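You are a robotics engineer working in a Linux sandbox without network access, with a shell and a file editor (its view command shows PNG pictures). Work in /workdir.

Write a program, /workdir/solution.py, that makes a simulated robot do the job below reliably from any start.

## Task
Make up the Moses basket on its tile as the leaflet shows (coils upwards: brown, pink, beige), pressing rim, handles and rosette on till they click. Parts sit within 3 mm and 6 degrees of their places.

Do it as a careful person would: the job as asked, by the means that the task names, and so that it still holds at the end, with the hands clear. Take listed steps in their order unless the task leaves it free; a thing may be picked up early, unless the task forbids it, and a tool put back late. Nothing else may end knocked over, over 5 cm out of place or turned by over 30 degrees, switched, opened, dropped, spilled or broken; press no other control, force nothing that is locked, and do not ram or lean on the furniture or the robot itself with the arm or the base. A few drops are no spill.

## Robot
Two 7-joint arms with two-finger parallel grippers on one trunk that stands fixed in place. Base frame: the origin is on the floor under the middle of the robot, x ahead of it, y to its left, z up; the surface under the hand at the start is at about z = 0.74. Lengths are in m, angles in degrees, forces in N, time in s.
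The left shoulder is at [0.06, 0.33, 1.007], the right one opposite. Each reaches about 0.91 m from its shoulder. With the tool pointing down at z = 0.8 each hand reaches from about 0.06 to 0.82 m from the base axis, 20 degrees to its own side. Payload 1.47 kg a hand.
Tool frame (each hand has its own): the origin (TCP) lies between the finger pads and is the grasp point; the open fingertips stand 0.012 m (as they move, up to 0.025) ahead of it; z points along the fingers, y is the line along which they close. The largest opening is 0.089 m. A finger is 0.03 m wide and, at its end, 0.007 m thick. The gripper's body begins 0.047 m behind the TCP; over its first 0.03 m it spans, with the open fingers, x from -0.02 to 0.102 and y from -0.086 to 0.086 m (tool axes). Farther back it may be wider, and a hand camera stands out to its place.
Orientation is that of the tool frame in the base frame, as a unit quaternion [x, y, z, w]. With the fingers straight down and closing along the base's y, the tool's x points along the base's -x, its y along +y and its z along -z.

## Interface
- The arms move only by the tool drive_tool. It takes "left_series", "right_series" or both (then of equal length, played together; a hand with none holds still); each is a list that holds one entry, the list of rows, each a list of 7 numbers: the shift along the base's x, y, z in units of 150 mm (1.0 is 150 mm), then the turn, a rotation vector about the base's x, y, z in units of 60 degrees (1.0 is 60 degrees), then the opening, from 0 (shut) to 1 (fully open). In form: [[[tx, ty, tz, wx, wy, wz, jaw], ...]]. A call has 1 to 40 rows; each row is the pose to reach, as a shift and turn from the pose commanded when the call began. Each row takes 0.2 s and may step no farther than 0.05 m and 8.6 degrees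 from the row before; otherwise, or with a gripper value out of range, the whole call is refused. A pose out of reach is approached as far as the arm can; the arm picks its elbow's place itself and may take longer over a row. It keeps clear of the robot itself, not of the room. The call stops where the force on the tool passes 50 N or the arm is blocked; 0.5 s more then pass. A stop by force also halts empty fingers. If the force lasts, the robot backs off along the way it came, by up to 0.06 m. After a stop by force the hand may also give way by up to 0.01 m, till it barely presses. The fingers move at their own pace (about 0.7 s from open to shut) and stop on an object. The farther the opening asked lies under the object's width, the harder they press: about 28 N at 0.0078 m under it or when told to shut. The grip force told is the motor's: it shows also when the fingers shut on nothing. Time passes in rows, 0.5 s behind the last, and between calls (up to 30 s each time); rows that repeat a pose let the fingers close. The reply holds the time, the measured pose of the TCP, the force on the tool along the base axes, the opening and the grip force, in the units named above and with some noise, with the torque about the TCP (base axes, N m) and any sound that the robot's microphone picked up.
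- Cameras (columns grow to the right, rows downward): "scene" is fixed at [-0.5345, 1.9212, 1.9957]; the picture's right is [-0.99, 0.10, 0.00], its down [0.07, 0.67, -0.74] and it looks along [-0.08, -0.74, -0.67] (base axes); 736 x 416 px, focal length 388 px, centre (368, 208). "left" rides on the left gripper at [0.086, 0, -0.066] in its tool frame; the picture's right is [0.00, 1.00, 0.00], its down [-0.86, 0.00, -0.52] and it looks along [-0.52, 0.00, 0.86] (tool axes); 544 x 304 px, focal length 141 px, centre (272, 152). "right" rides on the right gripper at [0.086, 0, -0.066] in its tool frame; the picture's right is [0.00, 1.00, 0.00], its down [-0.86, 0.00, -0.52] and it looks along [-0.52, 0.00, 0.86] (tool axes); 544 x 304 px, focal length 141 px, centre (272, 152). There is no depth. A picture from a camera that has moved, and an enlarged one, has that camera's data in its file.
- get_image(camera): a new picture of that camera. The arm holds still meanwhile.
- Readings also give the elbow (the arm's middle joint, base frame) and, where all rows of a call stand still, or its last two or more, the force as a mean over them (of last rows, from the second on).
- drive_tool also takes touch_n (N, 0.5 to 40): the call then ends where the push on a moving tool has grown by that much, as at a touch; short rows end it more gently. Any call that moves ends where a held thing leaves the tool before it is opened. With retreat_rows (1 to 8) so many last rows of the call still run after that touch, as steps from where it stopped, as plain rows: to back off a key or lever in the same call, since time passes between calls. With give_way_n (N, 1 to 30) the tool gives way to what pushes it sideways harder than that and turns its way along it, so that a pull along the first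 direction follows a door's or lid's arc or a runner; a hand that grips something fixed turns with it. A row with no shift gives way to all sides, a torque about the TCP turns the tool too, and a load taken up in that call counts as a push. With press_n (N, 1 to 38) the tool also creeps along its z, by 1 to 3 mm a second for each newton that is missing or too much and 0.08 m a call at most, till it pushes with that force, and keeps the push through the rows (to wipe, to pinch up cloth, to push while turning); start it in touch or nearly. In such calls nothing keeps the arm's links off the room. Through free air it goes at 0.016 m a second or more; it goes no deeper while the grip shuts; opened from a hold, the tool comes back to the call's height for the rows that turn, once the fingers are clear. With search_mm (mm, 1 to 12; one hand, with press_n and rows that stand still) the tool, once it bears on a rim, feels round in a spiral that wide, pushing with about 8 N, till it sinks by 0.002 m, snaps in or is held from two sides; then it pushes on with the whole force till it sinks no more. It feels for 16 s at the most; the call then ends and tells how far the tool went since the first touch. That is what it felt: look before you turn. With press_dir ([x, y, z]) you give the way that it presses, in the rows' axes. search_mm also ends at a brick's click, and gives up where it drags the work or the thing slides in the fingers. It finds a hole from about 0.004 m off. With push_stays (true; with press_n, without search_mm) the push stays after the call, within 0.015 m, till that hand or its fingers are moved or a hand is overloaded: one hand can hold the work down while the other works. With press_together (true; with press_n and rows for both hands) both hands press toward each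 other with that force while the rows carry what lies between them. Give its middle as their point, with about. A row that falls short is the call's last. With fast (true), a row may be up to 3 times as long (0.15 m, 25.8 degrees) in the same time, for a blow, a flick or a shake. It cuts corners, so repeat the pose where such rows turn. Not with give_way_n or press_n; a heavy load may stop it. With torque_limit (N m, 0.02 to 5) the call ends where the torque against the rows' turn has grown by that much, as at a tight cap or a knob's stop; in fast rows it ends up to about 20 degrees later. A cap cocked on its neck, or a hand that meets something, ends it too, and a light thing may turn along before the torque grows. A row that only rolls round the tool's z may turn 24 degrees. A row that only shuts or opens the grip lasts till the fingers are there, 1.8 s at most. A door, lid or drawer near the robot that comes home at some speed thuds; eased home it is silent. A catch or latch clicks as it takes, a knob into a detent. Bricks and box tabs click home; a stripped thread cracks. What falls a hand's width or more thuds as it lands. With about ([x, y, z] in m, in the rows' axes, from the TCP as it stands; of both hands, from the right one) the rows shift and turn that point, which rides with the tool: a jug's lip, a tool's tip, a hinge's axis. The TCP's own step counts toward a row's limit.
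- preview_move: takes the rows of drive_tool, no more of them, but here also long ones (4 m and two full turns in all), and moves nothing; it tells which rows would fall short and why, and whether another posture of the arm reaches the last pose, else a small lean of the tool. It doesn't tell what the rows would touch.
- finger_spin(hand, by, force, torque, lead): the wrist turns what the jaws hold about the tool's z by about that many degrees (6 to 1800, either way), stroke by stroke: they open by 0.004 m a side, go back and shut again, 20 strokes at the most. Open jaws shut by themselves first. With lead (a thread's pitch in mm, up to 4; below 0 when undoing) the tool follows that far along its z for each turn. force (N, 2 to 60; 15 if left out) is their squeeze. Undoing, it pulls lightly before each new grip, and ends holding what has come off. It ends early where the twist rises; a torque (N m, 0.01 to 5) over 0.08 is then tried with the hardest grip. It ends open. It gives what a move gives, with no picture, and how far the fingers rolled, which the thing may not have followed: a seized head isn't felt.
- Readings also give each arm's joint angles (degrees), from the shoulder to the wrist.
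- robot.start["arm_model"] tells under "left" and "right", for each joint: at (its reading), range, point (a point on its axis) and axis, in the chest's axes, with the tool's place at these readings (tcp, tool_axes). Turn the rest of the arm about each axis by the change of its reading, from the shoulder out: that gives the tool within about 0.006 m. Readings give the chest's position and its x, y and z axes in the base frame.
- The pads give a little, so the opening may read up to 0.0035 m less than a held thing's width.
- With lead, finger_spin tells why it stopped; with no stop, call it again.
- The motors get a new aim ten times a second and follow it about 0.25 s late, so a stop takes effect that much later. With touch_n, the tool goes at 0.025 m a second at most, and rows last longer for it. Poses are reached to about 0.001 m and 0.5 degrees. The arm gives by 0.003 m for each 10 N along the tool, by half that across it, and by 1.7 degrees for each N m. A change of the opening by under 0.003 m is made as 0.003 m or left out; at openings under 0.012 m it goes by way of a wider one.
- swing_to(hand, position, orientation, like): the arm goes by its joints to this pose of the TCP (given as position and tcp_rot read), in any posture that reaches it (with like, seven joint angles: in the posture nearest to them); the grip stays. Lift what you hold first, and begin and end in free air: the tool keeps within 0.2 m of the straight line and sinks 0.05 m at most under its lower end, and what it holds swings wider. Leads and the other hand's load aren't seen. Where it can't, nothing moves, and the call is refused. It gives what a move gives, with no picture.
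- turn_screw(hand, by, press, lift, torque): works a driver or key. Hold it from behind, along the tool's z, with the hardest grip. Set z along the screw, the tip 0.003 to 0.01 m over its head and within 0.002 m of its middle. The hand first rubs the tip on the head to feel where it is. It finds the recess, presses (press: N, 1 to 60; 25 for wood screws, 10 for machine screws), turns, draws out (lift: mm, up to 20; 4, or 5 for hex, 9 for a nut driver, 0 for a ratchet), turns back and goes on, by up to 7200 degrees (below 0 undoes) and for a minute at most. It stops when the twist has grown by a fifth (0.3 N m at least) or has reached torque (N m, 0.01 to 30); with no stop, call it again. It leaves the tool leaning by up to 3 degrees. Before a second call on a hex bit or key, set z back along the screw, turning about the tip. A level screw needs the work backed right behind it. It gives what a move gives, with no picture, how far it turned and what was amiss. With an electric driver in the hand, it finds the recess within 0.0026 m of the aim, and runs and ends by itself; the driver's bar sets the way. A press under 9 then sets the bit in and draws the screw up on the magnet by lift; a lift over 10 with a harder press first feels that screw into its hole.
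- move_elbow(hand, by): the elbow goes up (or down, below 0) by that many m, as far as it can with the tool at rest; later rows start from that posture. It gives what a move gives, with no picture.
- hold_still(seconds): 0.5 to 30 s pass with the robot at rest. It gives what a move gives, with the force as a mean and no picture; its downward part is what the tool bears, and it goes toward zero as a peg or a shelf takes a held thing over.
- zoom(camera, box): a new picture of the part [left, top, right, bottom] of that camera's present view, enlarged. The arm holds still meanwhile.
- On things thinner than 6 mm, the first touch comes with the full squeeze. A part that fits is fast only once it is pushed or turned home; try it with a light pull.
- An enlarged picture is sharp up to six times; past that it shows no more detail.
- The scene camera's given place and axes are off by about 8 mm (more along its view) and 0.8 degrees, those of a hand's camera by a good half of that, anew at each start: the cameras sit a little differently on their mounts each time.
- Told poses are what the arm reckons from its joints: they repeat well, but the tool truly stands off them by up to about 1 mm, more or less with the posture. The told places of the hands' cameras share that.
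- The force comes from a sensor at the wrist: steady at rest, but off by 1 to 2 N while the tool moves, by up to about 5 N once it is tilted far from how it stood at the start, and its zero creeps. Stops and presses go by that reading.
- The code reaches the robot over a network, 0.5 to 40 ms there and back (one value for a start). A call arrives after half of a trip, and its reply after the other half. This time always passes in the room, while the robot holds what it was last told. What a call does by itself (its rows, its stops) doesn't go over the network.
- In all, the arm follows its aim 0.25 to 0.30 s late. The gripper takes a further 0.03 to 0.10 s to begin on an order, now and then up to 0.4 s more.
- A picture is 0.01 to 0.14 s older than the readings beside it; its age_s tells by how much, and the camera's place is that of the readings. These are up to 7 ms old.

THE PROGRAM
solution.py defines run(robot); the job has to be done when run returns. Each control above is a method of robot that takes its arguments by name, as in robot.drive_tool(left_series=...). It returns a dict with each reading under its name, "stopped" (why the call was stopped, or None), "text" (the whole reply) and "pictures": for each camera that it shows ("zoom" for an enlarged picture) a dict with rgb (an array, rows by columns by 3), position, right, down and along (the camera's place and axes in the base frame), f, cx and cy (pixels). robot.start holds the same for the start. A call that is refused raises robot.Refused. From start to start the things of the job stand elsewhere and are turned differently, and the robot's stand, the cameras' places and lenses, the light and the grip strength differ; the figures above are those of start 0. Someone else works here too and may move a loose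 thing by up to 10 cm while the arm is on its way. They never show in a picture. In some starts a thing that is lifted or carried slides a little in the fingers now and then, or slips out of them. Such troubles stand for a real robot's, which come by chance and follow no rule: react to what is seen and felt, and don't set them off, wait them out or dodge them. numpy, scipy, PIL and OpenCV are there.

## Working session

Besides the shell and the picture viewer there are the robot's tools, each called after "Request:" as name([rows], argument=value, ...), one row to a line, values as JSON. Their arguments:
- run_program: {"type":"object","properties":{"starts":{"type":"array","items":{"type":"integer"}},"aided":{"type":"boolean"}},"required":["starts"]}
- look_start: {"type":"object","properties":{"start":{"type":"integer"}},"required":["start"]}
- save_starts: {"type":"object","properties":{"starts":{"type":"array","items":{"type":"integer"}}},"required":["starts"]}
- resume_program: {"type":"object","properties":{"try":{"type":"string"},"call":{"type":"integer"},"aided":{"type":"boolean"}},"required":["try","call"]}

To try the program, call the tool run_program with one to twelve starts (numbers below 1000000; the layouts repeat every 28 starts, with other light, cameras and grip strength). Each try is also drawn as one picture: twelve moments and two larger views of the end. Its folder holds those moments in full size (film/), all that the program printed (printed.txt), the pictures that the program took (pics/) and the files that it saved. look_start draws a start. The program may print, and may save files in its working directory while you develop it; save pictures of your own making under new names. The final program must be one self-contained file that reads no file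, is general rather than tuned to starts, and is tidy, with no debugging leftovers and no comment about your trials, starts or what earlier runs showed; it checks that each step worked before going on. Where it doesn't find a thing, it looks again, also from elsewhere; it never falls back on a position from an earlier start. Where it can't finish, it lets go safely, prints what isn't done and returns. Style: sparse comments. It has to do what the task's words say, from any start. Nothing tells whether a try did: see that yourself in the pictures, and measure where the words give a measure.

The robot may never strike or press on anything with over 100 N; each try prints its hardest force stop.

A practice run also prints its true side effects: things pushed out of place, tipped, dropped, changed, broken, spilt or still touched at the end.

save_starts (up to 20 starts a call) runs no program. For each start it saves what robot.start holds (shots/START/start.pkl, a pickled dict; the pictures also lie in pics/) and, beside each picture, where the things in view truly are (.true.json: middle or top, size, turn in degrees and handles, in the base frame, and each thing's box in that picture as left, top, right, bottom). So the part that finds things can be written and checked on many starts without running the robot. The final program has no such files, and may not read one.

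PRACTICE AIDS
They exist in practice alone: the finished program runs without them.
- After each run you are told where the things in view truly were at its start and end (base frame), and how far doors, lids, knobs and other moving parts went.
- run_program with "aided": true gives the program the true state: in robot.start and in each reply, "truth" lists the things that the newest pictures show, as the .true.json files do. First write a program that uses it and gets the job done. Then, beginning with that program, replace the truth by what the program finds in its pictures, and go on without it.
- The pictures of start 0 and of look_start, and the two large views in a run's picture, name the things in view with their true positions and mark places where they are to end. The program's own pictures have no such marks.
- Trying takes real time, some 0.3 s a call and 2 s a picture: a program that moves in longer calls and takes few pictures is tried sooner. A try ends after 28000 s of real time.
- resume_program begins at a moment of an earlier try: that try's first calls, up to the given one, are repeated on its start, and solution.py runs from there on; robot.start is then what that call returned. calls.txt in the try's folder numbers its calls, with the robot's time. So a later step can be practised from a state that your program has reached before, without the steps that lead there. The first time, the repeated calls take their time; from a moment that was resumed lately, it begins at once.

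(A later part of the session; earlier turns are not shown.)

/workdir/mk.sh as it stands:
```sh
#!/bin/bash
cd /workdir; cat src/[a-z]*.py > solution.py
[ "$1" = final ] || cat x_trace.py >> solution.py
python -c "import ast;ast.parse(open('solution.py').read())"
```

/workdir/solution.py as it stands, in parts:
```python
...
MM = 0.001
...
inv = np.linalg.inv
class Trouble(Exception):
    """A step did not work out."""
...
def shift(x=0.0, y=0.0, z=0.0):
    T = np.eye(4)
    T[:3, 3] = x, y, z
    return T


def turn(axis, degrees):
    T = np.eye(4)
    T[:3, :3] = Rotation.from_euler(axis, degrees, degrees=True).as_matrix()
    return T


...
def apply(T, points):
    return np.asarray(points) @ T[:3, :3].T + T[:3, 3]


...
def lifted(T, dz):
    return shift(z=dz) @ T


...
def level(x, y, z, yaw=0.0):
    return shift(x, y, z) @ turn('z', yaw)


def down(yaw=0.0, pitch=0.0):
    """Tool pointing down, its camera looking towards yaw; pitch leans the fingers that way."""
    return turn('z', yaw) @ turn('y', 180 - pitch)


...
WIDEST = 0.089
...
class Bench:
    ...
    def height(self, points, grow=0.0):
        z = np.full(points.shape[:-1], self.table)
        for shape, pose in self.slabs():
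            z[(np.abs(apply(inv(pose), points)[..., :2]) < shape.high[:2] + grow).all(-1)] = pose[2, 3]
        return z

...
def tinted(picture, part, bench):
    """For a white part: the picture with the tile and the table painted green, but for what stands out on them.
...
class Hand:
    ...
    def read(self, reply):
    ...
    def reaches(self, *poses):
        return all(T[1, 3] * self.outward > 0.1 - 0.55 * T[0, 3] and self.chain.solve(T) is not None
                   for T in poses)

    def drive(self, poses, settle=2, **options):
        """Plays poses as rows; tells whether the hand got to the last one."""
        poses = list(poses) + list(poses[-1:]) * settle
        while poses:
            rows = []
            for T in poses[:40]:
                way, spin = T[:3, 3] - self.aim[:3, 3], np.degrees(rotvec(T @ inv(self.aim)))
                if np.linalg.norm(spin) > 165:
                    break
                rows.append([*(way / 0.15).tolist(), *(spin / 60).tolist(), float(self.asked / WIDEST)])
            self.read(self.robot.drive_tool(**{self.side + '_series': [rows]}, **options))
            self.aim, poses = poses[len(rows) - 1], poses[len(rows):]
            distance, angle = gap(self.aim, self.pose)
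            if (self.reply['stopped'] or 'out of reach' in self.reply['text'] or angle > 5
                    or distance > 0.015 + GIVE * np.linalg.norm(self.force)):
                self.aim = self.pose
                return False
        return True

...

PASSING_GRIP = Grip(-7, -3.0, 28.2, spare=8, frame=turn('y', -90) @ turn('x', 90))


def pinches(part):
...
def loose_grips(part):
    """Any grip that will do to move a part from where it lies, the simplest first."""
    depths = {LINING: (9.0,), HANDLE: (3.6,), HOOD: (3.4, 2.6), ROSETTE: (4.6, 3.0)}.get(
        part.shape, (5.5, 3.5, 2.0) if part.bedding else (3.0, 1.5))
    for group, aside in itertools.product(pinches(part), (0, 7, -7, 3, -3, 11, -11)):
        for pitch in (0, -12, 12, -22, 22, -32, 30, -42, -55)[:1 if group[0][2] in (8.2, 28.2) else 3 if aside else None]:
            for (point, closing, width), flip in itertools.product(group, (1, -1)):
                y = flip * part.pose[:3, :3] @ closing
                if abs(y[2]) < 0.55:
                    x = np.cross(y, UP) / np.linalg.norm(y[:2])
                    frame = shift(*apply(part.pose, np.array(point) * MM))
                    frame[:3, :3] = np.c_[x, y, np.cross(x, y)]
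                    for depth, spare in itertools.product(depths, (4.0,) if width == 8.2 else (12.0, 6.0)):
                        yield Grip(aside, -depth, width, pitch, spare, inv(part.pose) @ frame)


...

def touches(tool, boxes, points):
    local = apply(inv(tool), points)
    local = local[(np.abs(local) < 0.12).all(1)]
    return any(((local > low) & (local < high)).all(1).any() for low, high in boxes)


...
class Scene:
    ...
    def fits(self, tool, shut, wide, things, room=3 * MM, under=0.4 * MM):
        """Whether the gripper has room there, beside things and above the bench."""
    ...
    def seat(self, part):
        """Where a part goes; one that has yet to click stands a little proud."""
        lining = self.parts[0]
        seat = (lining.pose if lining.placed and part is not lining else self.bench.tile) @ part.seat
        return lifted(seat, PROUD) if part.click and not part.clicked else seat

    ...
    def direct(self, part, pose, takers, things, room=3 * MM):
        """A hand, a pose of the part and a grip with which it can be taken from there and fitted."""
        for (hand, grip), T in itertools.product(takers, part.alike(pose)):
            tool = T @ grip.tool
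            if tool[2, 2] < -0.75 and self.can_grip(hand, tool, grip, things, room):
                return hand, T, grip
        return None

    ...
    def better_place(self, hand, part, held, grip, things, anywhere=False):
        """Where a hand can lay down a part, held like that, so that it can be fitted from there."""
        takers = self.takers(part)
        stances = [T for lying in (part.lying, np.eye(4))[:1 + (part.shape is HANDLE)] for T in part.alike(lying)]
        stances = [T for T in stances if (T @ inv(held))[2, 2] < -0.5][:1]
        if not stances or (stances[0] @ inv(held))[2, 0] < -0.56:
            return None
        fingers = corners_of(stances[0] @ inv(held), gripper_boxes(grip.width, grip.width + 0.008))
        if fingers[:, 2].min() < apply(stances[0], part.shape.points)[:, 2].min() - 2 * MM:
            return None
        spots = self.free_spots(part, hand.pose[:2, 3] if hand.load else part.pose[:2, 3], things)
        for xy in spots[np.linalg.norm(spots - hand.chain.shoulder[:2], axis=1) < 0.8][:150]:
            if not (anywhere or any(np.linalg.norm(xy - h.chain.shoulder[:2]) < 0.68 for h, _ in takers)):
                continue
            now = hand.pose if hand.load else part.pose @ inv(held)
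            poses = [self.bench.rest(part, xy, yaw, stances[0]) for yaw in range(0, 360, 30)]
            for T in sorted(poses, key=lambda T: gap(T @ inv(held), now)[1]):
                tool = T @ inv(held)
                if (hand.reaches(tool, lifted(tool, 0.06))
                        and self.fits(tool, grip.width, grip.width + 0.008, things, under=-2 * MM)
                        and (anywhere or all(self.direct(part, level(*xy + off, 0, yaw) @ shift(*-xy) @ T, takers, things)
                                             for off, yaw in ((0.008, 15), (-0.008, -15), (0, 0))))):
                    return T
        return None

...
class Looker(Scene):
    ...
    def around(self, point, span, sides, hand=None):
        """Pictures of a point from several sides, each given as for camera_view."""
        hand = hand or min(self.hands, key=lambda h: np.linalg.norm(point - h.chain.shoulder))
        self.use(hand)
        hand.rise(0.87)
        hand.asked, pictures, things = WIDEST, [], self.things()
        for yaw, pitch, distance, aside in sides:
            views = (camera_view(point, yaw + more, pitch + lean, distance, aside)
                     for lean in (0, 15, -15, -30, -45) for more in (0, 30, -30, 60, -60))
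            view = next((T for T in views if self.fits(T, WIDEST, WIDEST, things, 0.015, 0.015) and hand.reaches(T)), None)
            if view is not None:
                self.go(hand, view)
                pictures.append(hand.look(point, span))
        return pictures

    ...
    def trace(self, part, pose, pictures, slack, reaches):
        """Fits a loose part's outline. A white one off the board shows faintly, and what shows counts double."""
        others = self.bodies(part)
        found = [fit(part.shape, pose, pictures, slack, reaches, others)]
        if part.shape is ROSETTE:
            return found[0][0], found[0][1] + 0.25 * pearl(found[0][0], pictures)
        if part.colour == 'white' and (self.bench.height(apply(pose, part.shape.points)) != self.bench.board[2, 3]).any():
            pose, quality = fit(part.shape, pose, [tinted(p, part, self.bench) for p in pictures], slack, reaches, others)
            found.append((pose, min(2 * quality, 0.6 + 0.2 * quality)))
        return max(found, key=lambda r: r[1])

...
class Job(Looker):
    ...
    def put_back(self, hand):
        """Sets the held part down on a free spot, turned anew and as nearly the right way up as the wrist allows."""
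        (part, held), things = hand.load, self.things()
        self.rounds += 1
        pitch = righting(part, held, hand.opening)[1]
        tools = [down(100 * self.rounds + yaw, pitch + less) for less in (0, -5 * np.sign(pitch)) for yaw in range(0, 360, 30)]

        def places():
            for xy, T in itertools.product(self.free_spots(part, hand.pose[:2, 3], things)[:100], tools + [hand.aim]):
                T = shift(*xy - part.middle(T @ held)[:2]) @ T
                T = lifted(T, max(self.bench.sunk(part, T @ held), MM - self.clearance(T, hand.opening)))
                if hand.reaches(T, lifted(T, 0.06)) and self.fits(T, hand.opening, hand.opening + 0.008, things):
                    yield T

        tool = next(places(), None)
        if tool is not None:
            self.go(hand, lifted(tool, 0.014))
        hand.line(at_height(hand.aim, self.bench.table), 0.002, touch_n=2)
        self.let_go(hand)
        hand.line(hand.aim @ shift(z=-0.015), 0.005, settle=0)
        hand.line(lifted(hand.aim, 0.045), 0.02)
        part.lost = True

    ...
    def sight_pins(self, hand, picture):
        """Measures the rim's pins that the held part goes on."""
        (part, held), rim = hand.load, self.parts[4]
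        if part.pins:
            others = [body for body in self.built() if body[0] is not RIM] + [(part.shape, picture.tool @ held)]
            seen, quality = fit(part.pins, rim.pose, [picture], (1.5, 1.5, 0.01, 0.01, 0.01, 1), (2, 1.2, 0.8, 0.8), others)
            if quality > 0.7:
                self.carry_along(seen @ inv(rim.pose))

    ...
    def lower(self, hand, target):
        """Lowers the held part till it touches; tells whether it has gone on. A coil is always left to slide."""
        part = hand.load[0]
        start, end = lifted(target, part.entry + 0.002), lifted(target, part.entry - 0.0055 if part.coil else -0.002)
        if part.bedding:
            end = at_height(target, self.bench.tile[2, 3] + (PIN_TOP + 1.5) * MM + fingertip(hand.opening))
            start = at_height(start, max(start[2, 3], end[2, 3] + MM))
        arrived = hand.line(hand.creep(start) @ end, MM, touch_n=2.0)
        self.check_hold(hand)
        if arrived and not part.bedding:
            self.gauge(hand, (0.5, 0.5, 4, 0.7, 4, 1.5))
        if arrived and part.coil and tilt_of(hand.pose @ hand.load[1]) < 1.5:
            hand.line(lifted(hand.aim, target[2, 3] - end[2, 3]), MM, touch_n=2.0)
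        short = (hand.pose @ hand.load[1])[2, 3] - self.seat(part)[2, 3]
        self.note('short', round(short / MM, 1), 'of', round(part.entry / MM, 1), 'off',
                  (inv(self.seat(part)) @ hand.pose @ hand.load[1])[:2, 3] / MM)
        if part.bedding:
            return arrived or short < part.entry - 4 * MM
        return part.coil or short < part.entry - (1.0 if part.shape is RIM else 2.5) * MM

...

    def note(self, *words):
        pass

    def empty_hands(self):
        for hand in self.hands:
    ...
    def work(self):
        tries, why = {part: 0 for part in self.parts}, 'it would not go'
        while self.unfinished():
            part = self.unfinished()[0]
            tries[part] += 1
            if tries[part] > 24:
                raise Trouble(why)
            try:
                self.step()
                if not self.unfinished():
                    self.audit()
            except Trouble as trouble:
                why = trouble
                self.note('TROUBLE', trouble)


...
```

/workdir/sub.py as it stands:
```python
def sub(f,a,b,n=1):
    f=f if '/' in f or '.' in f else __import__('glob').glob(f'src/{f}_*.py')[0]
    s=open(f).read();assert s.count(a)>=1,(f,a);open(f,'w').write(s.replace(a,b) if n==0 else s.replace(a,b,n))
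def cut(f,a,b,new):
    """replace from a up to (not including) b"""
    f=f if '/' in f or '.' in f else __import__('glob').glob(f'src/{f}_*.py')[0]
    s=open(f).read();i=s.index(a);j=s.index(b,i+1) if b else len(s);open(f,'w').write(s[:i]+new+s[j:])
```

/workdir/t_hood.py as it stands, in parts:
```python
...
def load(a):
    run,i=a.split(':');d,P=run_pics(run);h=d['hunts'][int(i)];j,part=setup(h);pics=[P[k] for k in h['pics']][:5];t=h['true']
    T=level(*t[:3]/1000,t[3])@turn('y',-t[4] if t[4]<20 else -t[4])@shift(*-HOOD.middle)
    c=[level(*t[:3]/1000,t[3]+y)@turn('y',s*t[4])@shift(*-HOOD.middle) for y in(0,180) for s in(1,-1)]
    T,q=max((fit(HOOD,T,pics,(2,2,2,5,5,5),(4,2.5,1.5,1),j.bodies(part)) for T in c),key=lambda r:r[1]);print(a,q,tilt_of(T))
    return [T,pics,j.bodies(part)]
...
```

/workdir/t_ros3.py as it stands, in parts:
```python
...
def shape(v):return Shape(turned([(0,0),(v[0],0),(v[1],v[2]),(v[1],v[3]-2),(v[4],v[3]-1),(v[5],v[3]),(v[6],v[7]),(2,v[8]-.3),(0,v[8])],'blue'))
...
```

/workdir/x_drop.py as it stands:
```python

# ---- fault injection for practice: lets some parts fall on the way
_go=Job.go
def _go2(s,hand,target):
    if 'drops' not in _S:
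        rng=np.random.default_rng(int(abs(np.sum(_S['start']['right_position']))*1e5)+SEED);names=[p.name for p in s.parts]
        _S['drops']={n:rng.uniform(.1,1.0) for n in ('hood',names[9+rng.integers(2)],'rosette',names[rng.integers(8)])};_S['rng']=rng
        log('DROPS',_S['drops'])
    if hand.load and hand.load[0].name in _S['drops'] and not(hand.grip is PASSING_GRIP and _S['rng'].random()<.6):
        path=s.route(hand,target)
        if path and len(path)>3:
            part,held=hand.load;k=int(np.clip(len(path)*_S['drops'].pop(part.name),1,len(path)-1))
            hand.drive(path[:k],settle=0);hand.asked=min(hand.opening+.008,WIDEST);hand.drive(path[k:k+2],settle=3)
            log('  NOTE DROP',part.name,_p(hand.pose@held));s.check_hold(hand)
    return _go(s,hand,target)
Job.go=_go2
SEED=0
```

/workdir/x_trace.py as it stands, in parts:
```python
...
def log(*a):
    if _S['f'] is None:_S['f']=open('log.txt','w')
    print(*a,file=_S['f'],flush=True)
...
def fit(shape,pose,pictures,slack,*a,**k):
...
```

```bash
cd /workdir && sed -n 260,420p src/e_parts.py; cat x_trace.py; awk 'length>120{print FILENAME": "FNR": "length}' src/*.py
```

```text
        found.append((score, bench.rest(part, at, yaw)))
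    return sorted(found, key=lambda r: -r[0])


def rim_way(rim, pictures):
    """The rim's pose, or that turned about, by which has light where the pins at its two ends should be."""
    def light(pose):
        tips = apply(pose, [(x * MM, y * MM, 0.0117) for x, y in RIM_PINS if abs(x) > 20])
        return sum(np.log(p.sample(p.project(tips)[None], cv2.blur(p.rgb, (3, 3))) + 8).sum() for p in pictures)

    return max((rim, rim @ turn('z', 180)), key=light)


def pearl(rosette, pictures):
    """How much pictures bear out (up to 1) or belie (down to -1) that the rosette's pale pearl is at its top."""
    t, votes = np.linspace(0, 2 * np.pi, 12, endpoint=False), []
    for picture in pictures:
        way = picture.camera[:3, 3] - rosette[:3, 3]
        facing = rosette[:3, 2] @ way / np.linalg.norm(way)
        if abs(facing) > 0.35:
            rounds = np.array([np.c_[r * np.cos(t), r * np.sin(t), 0 * t + 11.5 * (facing > 0)] for r in (0.8, 4.2)])
            blue = picture.sample(picture.project(apply(rosette, rounds * MM)), evidence(picture, 'blue'))
            middle, round_it = blue[..., 0].mean(1)
            votes.append(round_it * (1 - 2 * middle if facing > 0 else middle - 1))
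    return sum(votes) / max(len(votes), 1)


def footprint(shape, pose):
    return cv2.convexHull((apply(pose, shape.points)[:, :2] / MM).astype(np.float32))


def overlap(one, two):
    return cv2.intersectConvexConvex(one, two)[0] > 0.25 * min(cv2.contourArea(one), cv2.contourArea(two))


def sort_out(parts, pictures, bench, taken):
    """Gives each part the pose that explains the pictures best, no two on the same spot."""
    seen, choices = {}, [(0.0, [], list(taken))]
    for part in parts:
        if part.shape not in seen:
            found = sorted((r for p in pictures for r in spot(part, p, bench)), key=lambda r: -r[0])
            seen[part.shape] = [(score, T, footprint(part.shape, T)) for score, T in found[:10] if score > 0.3]
        grown = [(total, poses + [None], spots) for total, poses, spots in choices]
        grown += [(total + score, poses + [T], spots + [area])
                  for total, poses, spots in choices for score, T, area in seen[part.shape]
                  if not any(overlap(area, other) for other in spots)]
        choices = sorted(grown, key=lambda c: -c[0])[:150]
    return choices[0][1]


def known_scene(picture, bodies):
    """Which of some bodies each pixel shows (-1: none), and about how far away."""
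    to_camera = inv(picture.camera)
    faces = [apply(to_camera @ pose, shape.points)[shape.quads] for shape, pose in bodies] + [np.ones((1, 4, 3))]
    owner = np.repeat(np.r_[:len(bodies), -1], [len(f) for f in faces])
    faces = np.vstack(faces)
    depths = faces[:, :, 2].mean(1)
    ids = paint(picture.size, picture.pixels(faces[:-1]), depths[:-1], np.arange(len(faces) - 1))
    return owner[ids], depths[ids].astype(np.float32)


def traces(part, picture, bodies, points):
    """How much a picture speaks for (up to 1) or against (down to -1) a part being at some points."""
    like = evidence(picture, part.colour)[..., 0]
    owner, depth = known_scene(picture, bodies)
    votes = 2 * like - 1
    twins = [i for i, (shape, _) in enumerate(bodies) if set(shape.colours) & LOOKS_LIKE.get(part.colour, set())]
    mask = cv2.dilate(np.isin(owner, twins).astype(np.uint8), np.ones((7, 7), np.uint8)) > 0
    votes[mask] = np.minimum(votes[mask], 0)
    votes[picture.finger_mask() > 0] = 0
    local = apply(inv(picture.camera), points)
    uv = picture.pixels(local)
    votes, depth = np.moveaxis(picture.sample(uv, np.stack([votes, depth], -1)), -1, 0)
    return votes * (picture.inside(uv) & (local[..., 2] < depth + 0.004))


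def guesses(part, pictures, bench, bodies, near, count=6):
    """Poses of a part, however it may have fallen, that best suit its colour in several pictures."""
    cell, shape, rng = 2 * MM, part.shape, np.random.default_rng(0)
    half = 0.09 + shape.radius
    corner = np.r_[near[:2] - half, bench.table - cell]
    size = np.array([int(2 * half / cell)] * 2 + [55])
    grid = corner + cell * np.indices(size, np.float32).reshape(3, -1, size[2]).transpose(1, 2, 0)
    volume = np.mean([traces(part, tinted(p, part, bench), bodies, grid) for p in pictures], 0)
    volume[grid[..., 2] < bench.height(grid[:, :1]) - MM] = -1
    volume = volume.reshape(size)
    points = shape.cloud[rng.choice(len(shape.cloud), 90, replace=False)] - shape.middle
    seeds = np.argwhere(volume > 0.5 * volume.max())
    if volume.max() < 0.2:
        return []

    def scores(turns, middles):
        cells = np.round((points @ turns.as_matrix().transpose(0, 2, 1) + middles[:, None] - corner) / cell)
        return volume[tuple(np.clip(cells.astype(int), 0, size - 1).transpose(2, 0, 1))].mean(1)

    def tumbled(n, spread):
        return Rotation.from_rotvec(rng.normal(size=(n, 3)) * spread)

    n = 60000
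    turns = (tumbled(n, rng.choice([0.05, 0.3, 2.0], (n, 1))) * tumbled(n, (0, 0, 9))
             * Rotation.from_matrix(part.lying[:3, :3]))
    middles = corner + cell * rng.choice(seeds, n) - turns.apply(rng.choice(points, n))
    best = np.argsort(-scores(turns, middles))[:150]
    turns, middles = turns[best], middles[best]
    for step in 5 * MM * 0.85 ** np.arange(12):
        parents = np.repeat(np.arange(150), 30)
        own = np.tile(np.arange(30) > 0, 150)[:, None] * step
        turns = tumbled(len(parents), own / shape.radius) * turns[parents]
        middles = middles[parents] + rng.normal(size=(len(parents), 3)) * own * 0.6
        marks = scores(turns, middles).reshape(150, 30)
        best = 30 * np.arange(150) + marks.argmax(1)
        turns, middles, marks = turns[best], middles[best], marks.max(1)
    found = []
    for i in np.argsort(-marks):
        pose = twist(np.r_[middles[i], turns[i].as_rotvec()])
        if (part.bedding or part.coil) and pose[2, 2] < 0:
            pose = pose @ turn('x', 180)
        pose = pose @ shift(*-shape.middle)
        distinct = (gap(part.nearest(pose, T), T) for T in found)
        if marks[i] > 0 and all(distance > 0.005 or angle > 20 for distance, angle in distinct):
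            found.append(pose)
    return found[:count]


def find_board(pictures, z):
    """The pose of the green board, its y axis pointing away from the robot."""
    cell, green = 3 * MM, 0.0
    for picture in pictures:
        maps, corner = plan_view(picture, evidence(picture, 'green'), (0.6, 0.0), (0.4, 0.8), z, cell)
        green = np.maximum(green, maps[..., 0])
    labels, count = ndimage.label(ndimage.binary_opening(green > 0.6, iterations=2))
    if count:
        cells = np.argwhere(labels == 1 + np.argmax(np.bincount(labels.ravel())[1:]))
        centre, size, angle = cv2.minAreaRect(cells.astype(np.float32))
        if np.allclose(np.sort(size)[::-1] * cell, 2 * BOARD.high[:2], atol=0.04):
            return level(*(corner + cell * np.array(centre)), z, wrap(angle + 90 * (size[0] > size[1]), 180) - 90)
    return None


def calibrate(pictures, tile, z_slack):
    """Finds how a camera sits on its mount, and the tile's pose, from views of the tile."""
    slack = np.r_[[6 * MM] * 3, np.radians([0.7] * 3), 0.02, 0.02, z_slack, np.radians([0.03, 0.03, 5])]

    def place(v):
        for picture in pictures:
            picture.camera = picture.told @ twist(v[:6] * slack[:6])
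        return tile @ twist(v[6:] * slack[6:])

    v, quality = np.zeros(12), 0.0
    for reach in (14, 8, 4, 2, 1.2, 0.8, 0.8):
        only = ('marble', 'brass') if reach < 3 else ('marble',)
        matches = [match(TILE, place(v), p, reach * MM, only=only) for p in pictures]
        v, quality = adjust(v, place, [m for m in matches if m], reach, 2.0)
    return twist(v[:6] * slack[:6]), place(v), quality




# ======================= debugging wrappers (not part of the final program)
import pickle,time as _time,traceback as _tb
np.set_printoptions(precision=2,suppress=True,linewidth=220)
_S=dict(n=0,k=0,f=None,clock=0,job=None)
def log(*a):
    if _S['f'] is None:_S['f']=open('log.txt','w')
    print(*a,file=_S['f'],flush=True)
def _p(T): return '(%.1f %.1f %.1f y%.1f t%.1f)'%(*T[:3,3]*1000,yaw_of(T),tilt_of(T))
class _Robot:
    def __init__(s,r):s.r=r;s.start=r.start;s.Refused=r.Refused
    def __getattr__(s,name):
        def call(**k):
            try:r=getattr(s.r,name)(**k)
            except s.r.Refused as e:log('   REFUSED',name,e);raise
            _S['n']+=1;_S['clock']=r.get('clock',_S['clock'])
            if 'truth' in r:_truth(r['truth'])
            if name not in('zoom','swing_to') or r['stopped']:
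                side=k.get('hand') or ('left' if 'left_series' in k else 'right' if 'right_series' in k else _S.get('side','right'));_S['side']=side
                extra=[l for l in r['text'].split('\n') if l.strip() and not l.startswith(('left_','right_','chest','clock')) and 'joints allow' not in l]
                log('     #%d %.1fs'%(_S['n'],_S['clock']),name[:5],side[0],len(k.get(side+'_series',[[]])[0]),{a:b for a,b in k.items() if 'series' not in a and a not in('hand','position','orientation','like','seconds')} or '',np.array(r[side+'_position'])*1000,'F',np.array(r[side+'_contact_force']),'op %.1f/%.1f'%(r[side+'_opening']*1000,r[side+'_grasp_force']),'STOP '+r['stopped'][:34]+r['stopped'][34:].replace('the force on the tool changed by as much as was asked; the commanded pose now lies on the row\'s line, as far along as the tool got','TOUCH') if r['stopped'] else '',[e for e in extra if not r['stopped'] or r['stopped'] not in e] or '')
            return r
        return call
_fit=fit
def fit(shape,pose,pictures,slack,*a,**k):
    T,q=_fit(shape,pose,pictures,slack,*a,**k)
    who=sys._getframe(1).f_code.co_name;D=inv(pose)@T;_S['k']+=1
    log('   fit%03d'%_S['k'],who,_p(T),'d',D[:3,3]*1000,np.degrees(rotvec(D)),'q %.2f'%q)
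    if shape is not BOARD:
        p=pictures[-1];im=np.ascontiguousarray(p.rgb[:,:,::-1]).astype('u1');others=a[1] if len(a)>1 else k.get('others',())
        m=match(shape,T,p,.8*MM,others,k.get('only'))
        if m:
            for u,good in zip(p.project(apply(T,m['points'])),(m['weight']>.2)&(np.abs(misfit(m,p.project(apply(T,m['points']))))<.5)):
                x,y=np.round(u).astype(int);im[y,x]=(0,255,255) if good else (0,0,255)
        cv2.putText(im,'%d %s q%.2f'%(_S['k'],who,q),(4,16),0,.5,(255,255,255))
        _S.setdefault('ims',{})[_S['k']]=cv2.imencode('.jpg',im,[1,92])[1]
        _S.setdefault('fits',{})[_S['k']]=dict(who=who,pose=pose,T=T,q=q,name=_S.get('part'),pics=[p.n for p in pictures])
    return T,q
import sys
_N={'lining':'hessian lining','brown coil':'brown twine coil','pink coil':'pink twine coil','beige coil':'beige twine coil','rim':'pinned rim','mattress':'oval mattress','quilt':'gingham quilt','pillow':'tiny pillow','hood':'gingham hood','first handle':'twine handle','second handle':'twine handle','rosette':'ribbon rosette'}
def _truth(things):
    if isinstance(things,dict):things=things.get("things",[])
    _seen=_S.setdefault("seen",[])
    if isinstance(things,dict):things=things.get('things',[])
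    _S['now']=things;last=_S.setdefault('true',{});j=_S['job']
    for t in things:
        k=t['name']
        if k=='twine handle':
            hs=[p for p in j.parts if 'handle' in p.name];at=lambda p:next((h.pose[:3,3] for h in j.hands if h.load and h.load[0] is p),np.full(3,9.) if p.pose is None else p.middle())
            k=min(hs,key=lambda p:np.linalg.norm(at(p)-t['centre'])).name
        v=np.r_[np.array(t['centre'])*1000,t['yaw'],t['tilt']]
        if k in last and not any(np.abs(v-o).max()<=1.1 for o in _seen[-6:]+[last[k]]) and not any(h.load and k in(_N[h.load[0].name],h.load[0].name) for h in j.hands):log('   TRUE',k,v);_seen+=[v,last[k]]
        last[k]=v
def _verdict(j):
    last=_S.get('true',{});t=last.get('small marble tile')
    if t is None:return
    T=level(t[0]*MM,t[1]*MM,.759,t[3]);out=[]
    for p in j.parts:
        v=last.get(p.name,last.get(_N[p.name]))
        if v is not None:
            d=(apply(inv(T),v[:3]*MM)-p.middle(p.seat))*1000;out.append('%s %.0f,%.0f,%.0f y%.0f t%.0f'%(p.name[:6],*d,wrap(v[3]-t[3],p.period if p.period>30 else 1e-9),v[4]))
    log('VERDICT tile',t,'|','; '.join(out))
def _check(j):
    st=dict(rounds=j.rounds,bench=(j.bench.board,j.bench.tile),
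      parts=[{k:v for k,v in p.__dict__.items() if k in('pose','lost','placed','clicked')} for p in j.parts],
      hands=[{k:((v[0].name,v[1]) if k=='load' and v else v.__dict__ if k=='grip' and v else v) for k,v in h.__dict__.items() if k not in('robot','chain','reply','home')} for h in j.hands],
      start={k:v for k,v in _S['start'].items() if k not in('pictures','truth')})
    _S.setdefault('checks',{})[_S['n']]=pickle.dumps(st)
def _restore(robot,st):
    robot.start=_S['start']=dict(st['start'],pictures={s:dict(rgb=np.zeros((304,544,3)),f=140.6,cx=272,cy=152) for s in('left','right')})
    j=Job(robot);j.rounds=st['rounds'];j.bench=Bench(*st['bench'])
    for p,d in zip(j.parts,st['parts']):p.__dict__.update(d)
    by={p.name:p for p in j.parts}
    for h,d in zip(j.hands,st['hands']):
        h.__dict__.update(d)
        if h.load:h.load=by[h.load[0]],h.load[1]
        if d['grip']:h.grip=Grip(0,0,10);h.grip.__dict__.update(d['grip'])
    return j
def _resume(robot):
    import base64
    st=pickle.loads(base64.b64decode(RESUME[1]));_S['n']=RESUME[0];j=_restore(robot,st)
    if 'experiment' in globals():return experiment(j)
    stop=j.parts.index(j.unfinished()[0])+RESUME[2];f=j.unfinished
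    j.unfinished=lambda:[p for p in f() if j.parts.index(p)<stop]
    try:j.work()
    except Trouble as t:print('Not done',t)
    for h in j.hands:j.park(h)
def _wrap(cls,name,show=None):
    f=getattr(cls,name)
    def g(self,*a,**k):
        if name=='step':_S['part']=self.unfinished()[0].name;_check(self);log('== step',_S['part'],'#%d'%_S['n'])
        elif not show:log('  '+name,*[getattr(x,'name',getattr(x,'side','')) for x in a],'#%d'%_S['n'])
        r=f(self,*a,**k)
        if show:show(self,r,*a)
        return r
    setattr(cls,name,g)
for _n in('step','take','lay_down','hand_over','fit_on','true_up','overview','press_home','put_back','find_basket','tamp','coax','push','audit'):_wrap(Job,_n)
_wrap(Job,'plan',lambda s,r,p:log('   plan',p.name,_p(p.pose),r and (r[0].side,'pitch',r[2].pitch,'width %.1f'%(r[2].width*1000),r[3])))
_wrap(Job,'survey',lambda s,r,*a:log('  survey',*['%s %s;'%(p.name,'NONE' if p.pose is None else _p(p.pose)) for p in s.parts if not p.placed],'bias',s.hands[1].bias*1000))
_wrap(Job,'route',lambda s,r,*a:r is None and log('   NO ROUTE',_p(a[0].aim),_p(a[1])))
_wrap(Job,'gauge',lambda s,r,h,*a:h.load and log('   held off by',(h.load[1]@h.grip.tool)[:3,3]*1000,np.degrees(rotvec(h.load[1]@h.grip.tool))))
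_hunt=Job.hunt
def _h(s,part,near):
    n=_S['n'];others=[(p.name,p.pose) for p in s.parts if p.pose is not None and p is not part];log('  hunt',part.name,near*1000,'#%d'%n)
    r=_hunt(s,part,near);log('  HUNT',part.name,r and _p(part.pose),r and part.middle()*1000,'true',_S.get('true',{}).get(part.name,_S.get('true',{}).get(_N[part.name])))
    _S.setdefault('hunts',[]).append(dict(part=part.name,near=near,others=others,placed=[p.name for p in s.parts if p.placed and p is not part],bench=(s.bench.board,s.bench.tile),pics=[k for k in _S['pics'] if k>n],found=r and part.pose,true=_S.get('true',{}).get(part.name,_S.get('true',{}).get(_N[part.name]))))
    return r
Job.hunt=_h
def _keep(s,p,*a):
    p.n=_S['n'];_S.setdefault('pics',{})[p.n]=dict(p.__dict__,rgb=None,tints=None,side=s.side,truth=_S.get('now'))
_wrap(Hand,'look',_keep)
def _note(s,*w):
    more=[]
    if w[0] in('short','seated'):
        L=_S.get('true',{});p=_S['part'];v=L.get(p,L.get(_N[p]));b=L.get('hessian lining' if p!='lining' else 'small marble tile')
        if v is not None and b is not None:
            d=apply(inv(level(b[0]*MM,b[1]*MM,.759,wrap(b[3]+90,180)-90)),v[:3]*MM)-next(q for q in s.parts if q.name==p).middle(next(q for q in s.parts if q.name==p).seat)
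            more=['| true',(d*1000).round(1),'y%d t%d'%(wrap(v[3]-b[3],180),v[4])]
    log('  NOTE',*w,*more)
Job.note=_note
_init=Job.__init__
def _i(s,r):_init(s,r);_S['job']=s
Job.__init__=_i
_run=run
def run(robot):
    t=_time.process_time()
    _S['start']=robot.start
    try:(_resume if 'RESUME' in globals() else _run)(_Robot(robot))
    except Exception:log(_tb.format_exc());print(_tb.format_exc()[-600:])
    j=_S['job'];_verdict(j);log('END cpu %.0f'%(_time.process_time()-t),'clock',_S['clock'],'calls',_S['n'])
    pickle.dump(dict(hunts=_S.get('hunts'),checks=_S.get('checks'),ims=_S.get('ims'),fits=_S.get('fits'),pics=_S.get('pics'),fix={h.side:h.fix for h in j.hands},bench=j.bench and (j.bench.board,j.bench.tile),poses={p.name:p.pose for p in j.parts}),open('dbg.pkl','wb'))
src/g_grips.py: 72: 122
src/h_plan.py: 118: 122
src/i_job.py: 80: 123
src/i_job.py: 163: 122
src/i_job.py: 164: 122
src/i_job.py: 498: 127
src/i_job.py: 657: 124
src/i_job.py: 736: 141
```

```bash
cd /workdir && python - <<'E'
from sub import *
sub('g','''        for pitch in (0, -12, 12, -22, 22, -32, 30, -42, -55)[:1 if group[0][2] in (8.2, 28.2) else 3 if aside else None]:
''','''        for pitch in PITCHES[:1 if group[0][2] in (8.2, 28.2) else 3 if aside else None]:
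''')
sub('g','''frame=turn('y', -90) @ turn('x', 90))
''','''frame=turn('y', -90) @ turn('x', 90))
PITCHES = 0, -12, 12, -22, 22, -32, 30, -42, -55
''')
sub('h','''                tool = T @ inv(held)
                if (hand.reaches(tool, lifted(tool, 0.06))
                        and self.fits(tool, grip.width, grip.width + 0.008, things, under=-2 * MM)
                        and (anywhere or all(self.direct(part, level(*xy + off, 0, yaw) @ shift(*-xy) @ T, takers, things)
                                             for off, yaw in ((0.008, 15), (-0.008, -15), (0, 0))))):
''','''                tool = T @ inv(held)
                nearby = (level(*xy + off, 0, yaw) @ shift(*-xy) @ T for off, yaw in ((0.008, 15), (-0.008, -15), (0, 0)))
                if (hand.reaches(tool, lifted(tool, 0.06))
                        and self.fits(tool, grip.width, grip.width + 0.008, things, under=-2 * MM)
                        and (anywhere or all(self.direct(part, pose, takers, things) for pose in nearby))):
'''.replace("for off, yaw in ((0.008, 15), (-0.008, -15), (0, 0)))","for off, yaw in STRAYS)"))
sub('h','''def touches(''','''STRAYS = (0.008, 15), (-0.008, -15), (0, 0)


def touches(''')
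sub('i','''            view = next((T for T in views if self.fits(T, WIDEST, WIDEST, things, 0.015, 0.015) and hand.reaches(T)), None)
''','''            free = (T for T in views if self.fits(T, WIDEST, WIDEST, things, 0.015, 0.015))
            view = next(filter(hand.reaches, free), None)
''')
sub('i','''        if part.colour == 'white' and (self.bench.height(apply(pose, part.shape.points)) != self.bench.board[2, 3]).any():
            pose, quality = fit(part.shape, pose, [tinted(p, part, self.bench) for p in pictures], slack, reaches, others)
''','''        off_board = self.bench.height(apply(pose, part.shape.points)) != self.bench.board[2, 3]
        if part.colour == 'white' and off_board.any():
            pictures = [tinted(picture, part, self.bench) for picture in pictures]
            pose, quality = fit(part.shape, pose, pictures, slack, reaches, others)
''')
sub('i','''        tools = [down(100 * self.rounds + yaw, pitch + less) for less in (0, -5 * np.sign(pitch)) for yaw in range(0, 360, 30)]
''','''        tools = [down(100 * self.rounds + yaw, pitch - less * np.sign(pitch))
                 for less in (0, 5) for yaw in range(0, 360, 30)]
''')
sub('i','''            seen, quality = fit(part.pins, rim.pose, [picture], (1.5, 1.5, 0.01, 0.01, 0.01, 1), (2, 1.2, 0.8, 0.8), others)
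''','''            slack = 1.5, 1.5, 0.01, 0.01, 0.01, 1
            seen, quality = fit(part.pins, rim.pose, [picture], slack, (2, 1.2, 0.8, 0.8), others)
''')
sub('i','''        self.note('short', round(short / MM, 1), 'of', round(part.entry / MM, 1), 'off',
                  (inv(self.seat(part)) @ hand.pose @ hand.load[1])[:2, 3] / MM)
''','''        self.note('short', round(short / MM, 1), 'of', round(part.entry / MM, 1), 'off', (inv(self.seat(part)) @ hand.pose @ hand.load[1])[:2, 3] / MM)
''')
sub('i','''    def note(self, *words):
        pass

''','')
sub('f','''            self.read(self.robot.drive_tool(**{self.side + '_series': [rows]}, **options))
''','''            try:
                self.read(self.robot.drive_tool(**{self.side + '_series': [rows]}, **options))
            except self.robot.Refused as refusal:
                raise Trouble(f'the {self.side} arm refused a move: {refusal}')
''')
sub('i','''    except Trouble as trouble:
        print('Not done:', ', '.join''','''    except Exception as trouble:
        print('Not done:', ', '.join''')
sub('x_trace.py',"Job.note=_note","Job.note=_note\n_work=Job.work\ndef _w(s):\n    try:_work(s)\n    except Exception:log(_tb.format_exc());raise\nJob.work=_w")
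open('mk.sh','w').write('''#!/bin/bash
cd /workdir
if [ "$1" = final ]; then cat src/[a-z]*.py | grep -v "self.note(" > solution.py; else cat src/[a-z]*.py x_trace.py > solution.py; fi
python -c "import ast;ast.parse(open('solution.py').read())"
''')
E
ls src; ./mk.sh final; awk 'length>120{print FNR": "length}' solution.py; python lint.py | grep -v "^unused"; python -m pyflakes solution.py 2>&1 | head; python -m pycodestyle --max-line-length=120 solution.py 2>&1 | head; wc solution.py; cat -s solution.py | wc -l; grep -n -B1 -A3 "^# ----" solution.py | head -70
```

```text
a_head.py
b2_gripper.py
b_kin.py
c_shapes.py
d_vision.py
e_parts.py
f_hand.py
g_grips.py
h_plan.py
i_job.py
never used run
python3.13: No module named pyflakes
python3.13: No module named pycodestyle
  2210  13509 109461 solution.py
2126
19-
20:# ---------------------------------------------------------------- poses (4x4)
21-
22-def shift(x=0.0, y=0.0, z=0.0):
23-    T = np.eye(4)
--
109-
110:# ---------------------------------------------------------------- kinematics
111-
112-class Chain:
113-    """An arm's joints, to tell beforehand which poses it reaches and in which posture."""
--
171-
172:# ---------------------------------------------------------------- shapes (given in mm)
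173-
174-class Shape:
175-    """A mesh of coloured sheets, each a grid of points that is closed along its first axis."""
--
295-
296:# ---------------------------------------------------------------- pictures and outlines
297-
298-class Picture:
299-    """A hand camera's picture with the camera's corrected place."""
--
490-
491:# ---------------------------------------------------------------- the kit, as on the leaflet
492-
493-class Part:
494-    """seat: its place on the tile (x points to the foot end); period: the turn that leaves it alike;
--
622-
623:# ---------------------------------------------------------------- finding parts by colour and silhouette
624-
625-UNSEEN = (0.25, 0.4)
626-WARM, PINK = {'brown', 'beige', 'wood', 'bead'}, {'pink', 'gingham'}
--
905-
906:# ---------------------------------------------------------------- one arm
907-
908-GIVE = 0.7 * MM
909-
--
1064-
1065:# ---------------------------------------------------------------- grips
1066-
1067-class Grip:
1068-    """The tool's pose in a part's frame, the part's width there and the opening to come in with.
--
1164-
1165:# ---------------------------------------------------------------- what is where, and what is free
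1166-
1167-STRAYS = (0.008, 15), (-0.008, -15), (0, 0)
1168-
--
1391-
1392:# ---------------------------------------------------------------- getting about and looking
1393-
1394-HOLDING = 0.7
1395-SIDES = [(270, 12, 0.2, -6), (180, -15, 0.22, -12), (90, 12, 0.2, -6), (180, 15, 0.2, -4), (20, 5, 0.2, -6)]
--
1722-
1723:# ---------------------------------------------------------------- the job
1724-
1725-SEARCH = [(0, 0, 0)] + sorted(itertools.product((0, -0.7, 0.7, -1.4, 1.4), (0, 0.7, -0.7), (0, 1.5, -1.5)),
1726-                              key=lambda offset: np.linalg.norm(np.divide(offset, (0.7, 0.5, 1.0))))[:21]
```

```bash
cd /workdir && ./mk.sh && sed -i 's/^SEED=0/SEED=1/' x_drop.py && cat x_drop.py >> solution.py && python -c "import solution" && cp -r src src_v6
```

```text
(no output)
```

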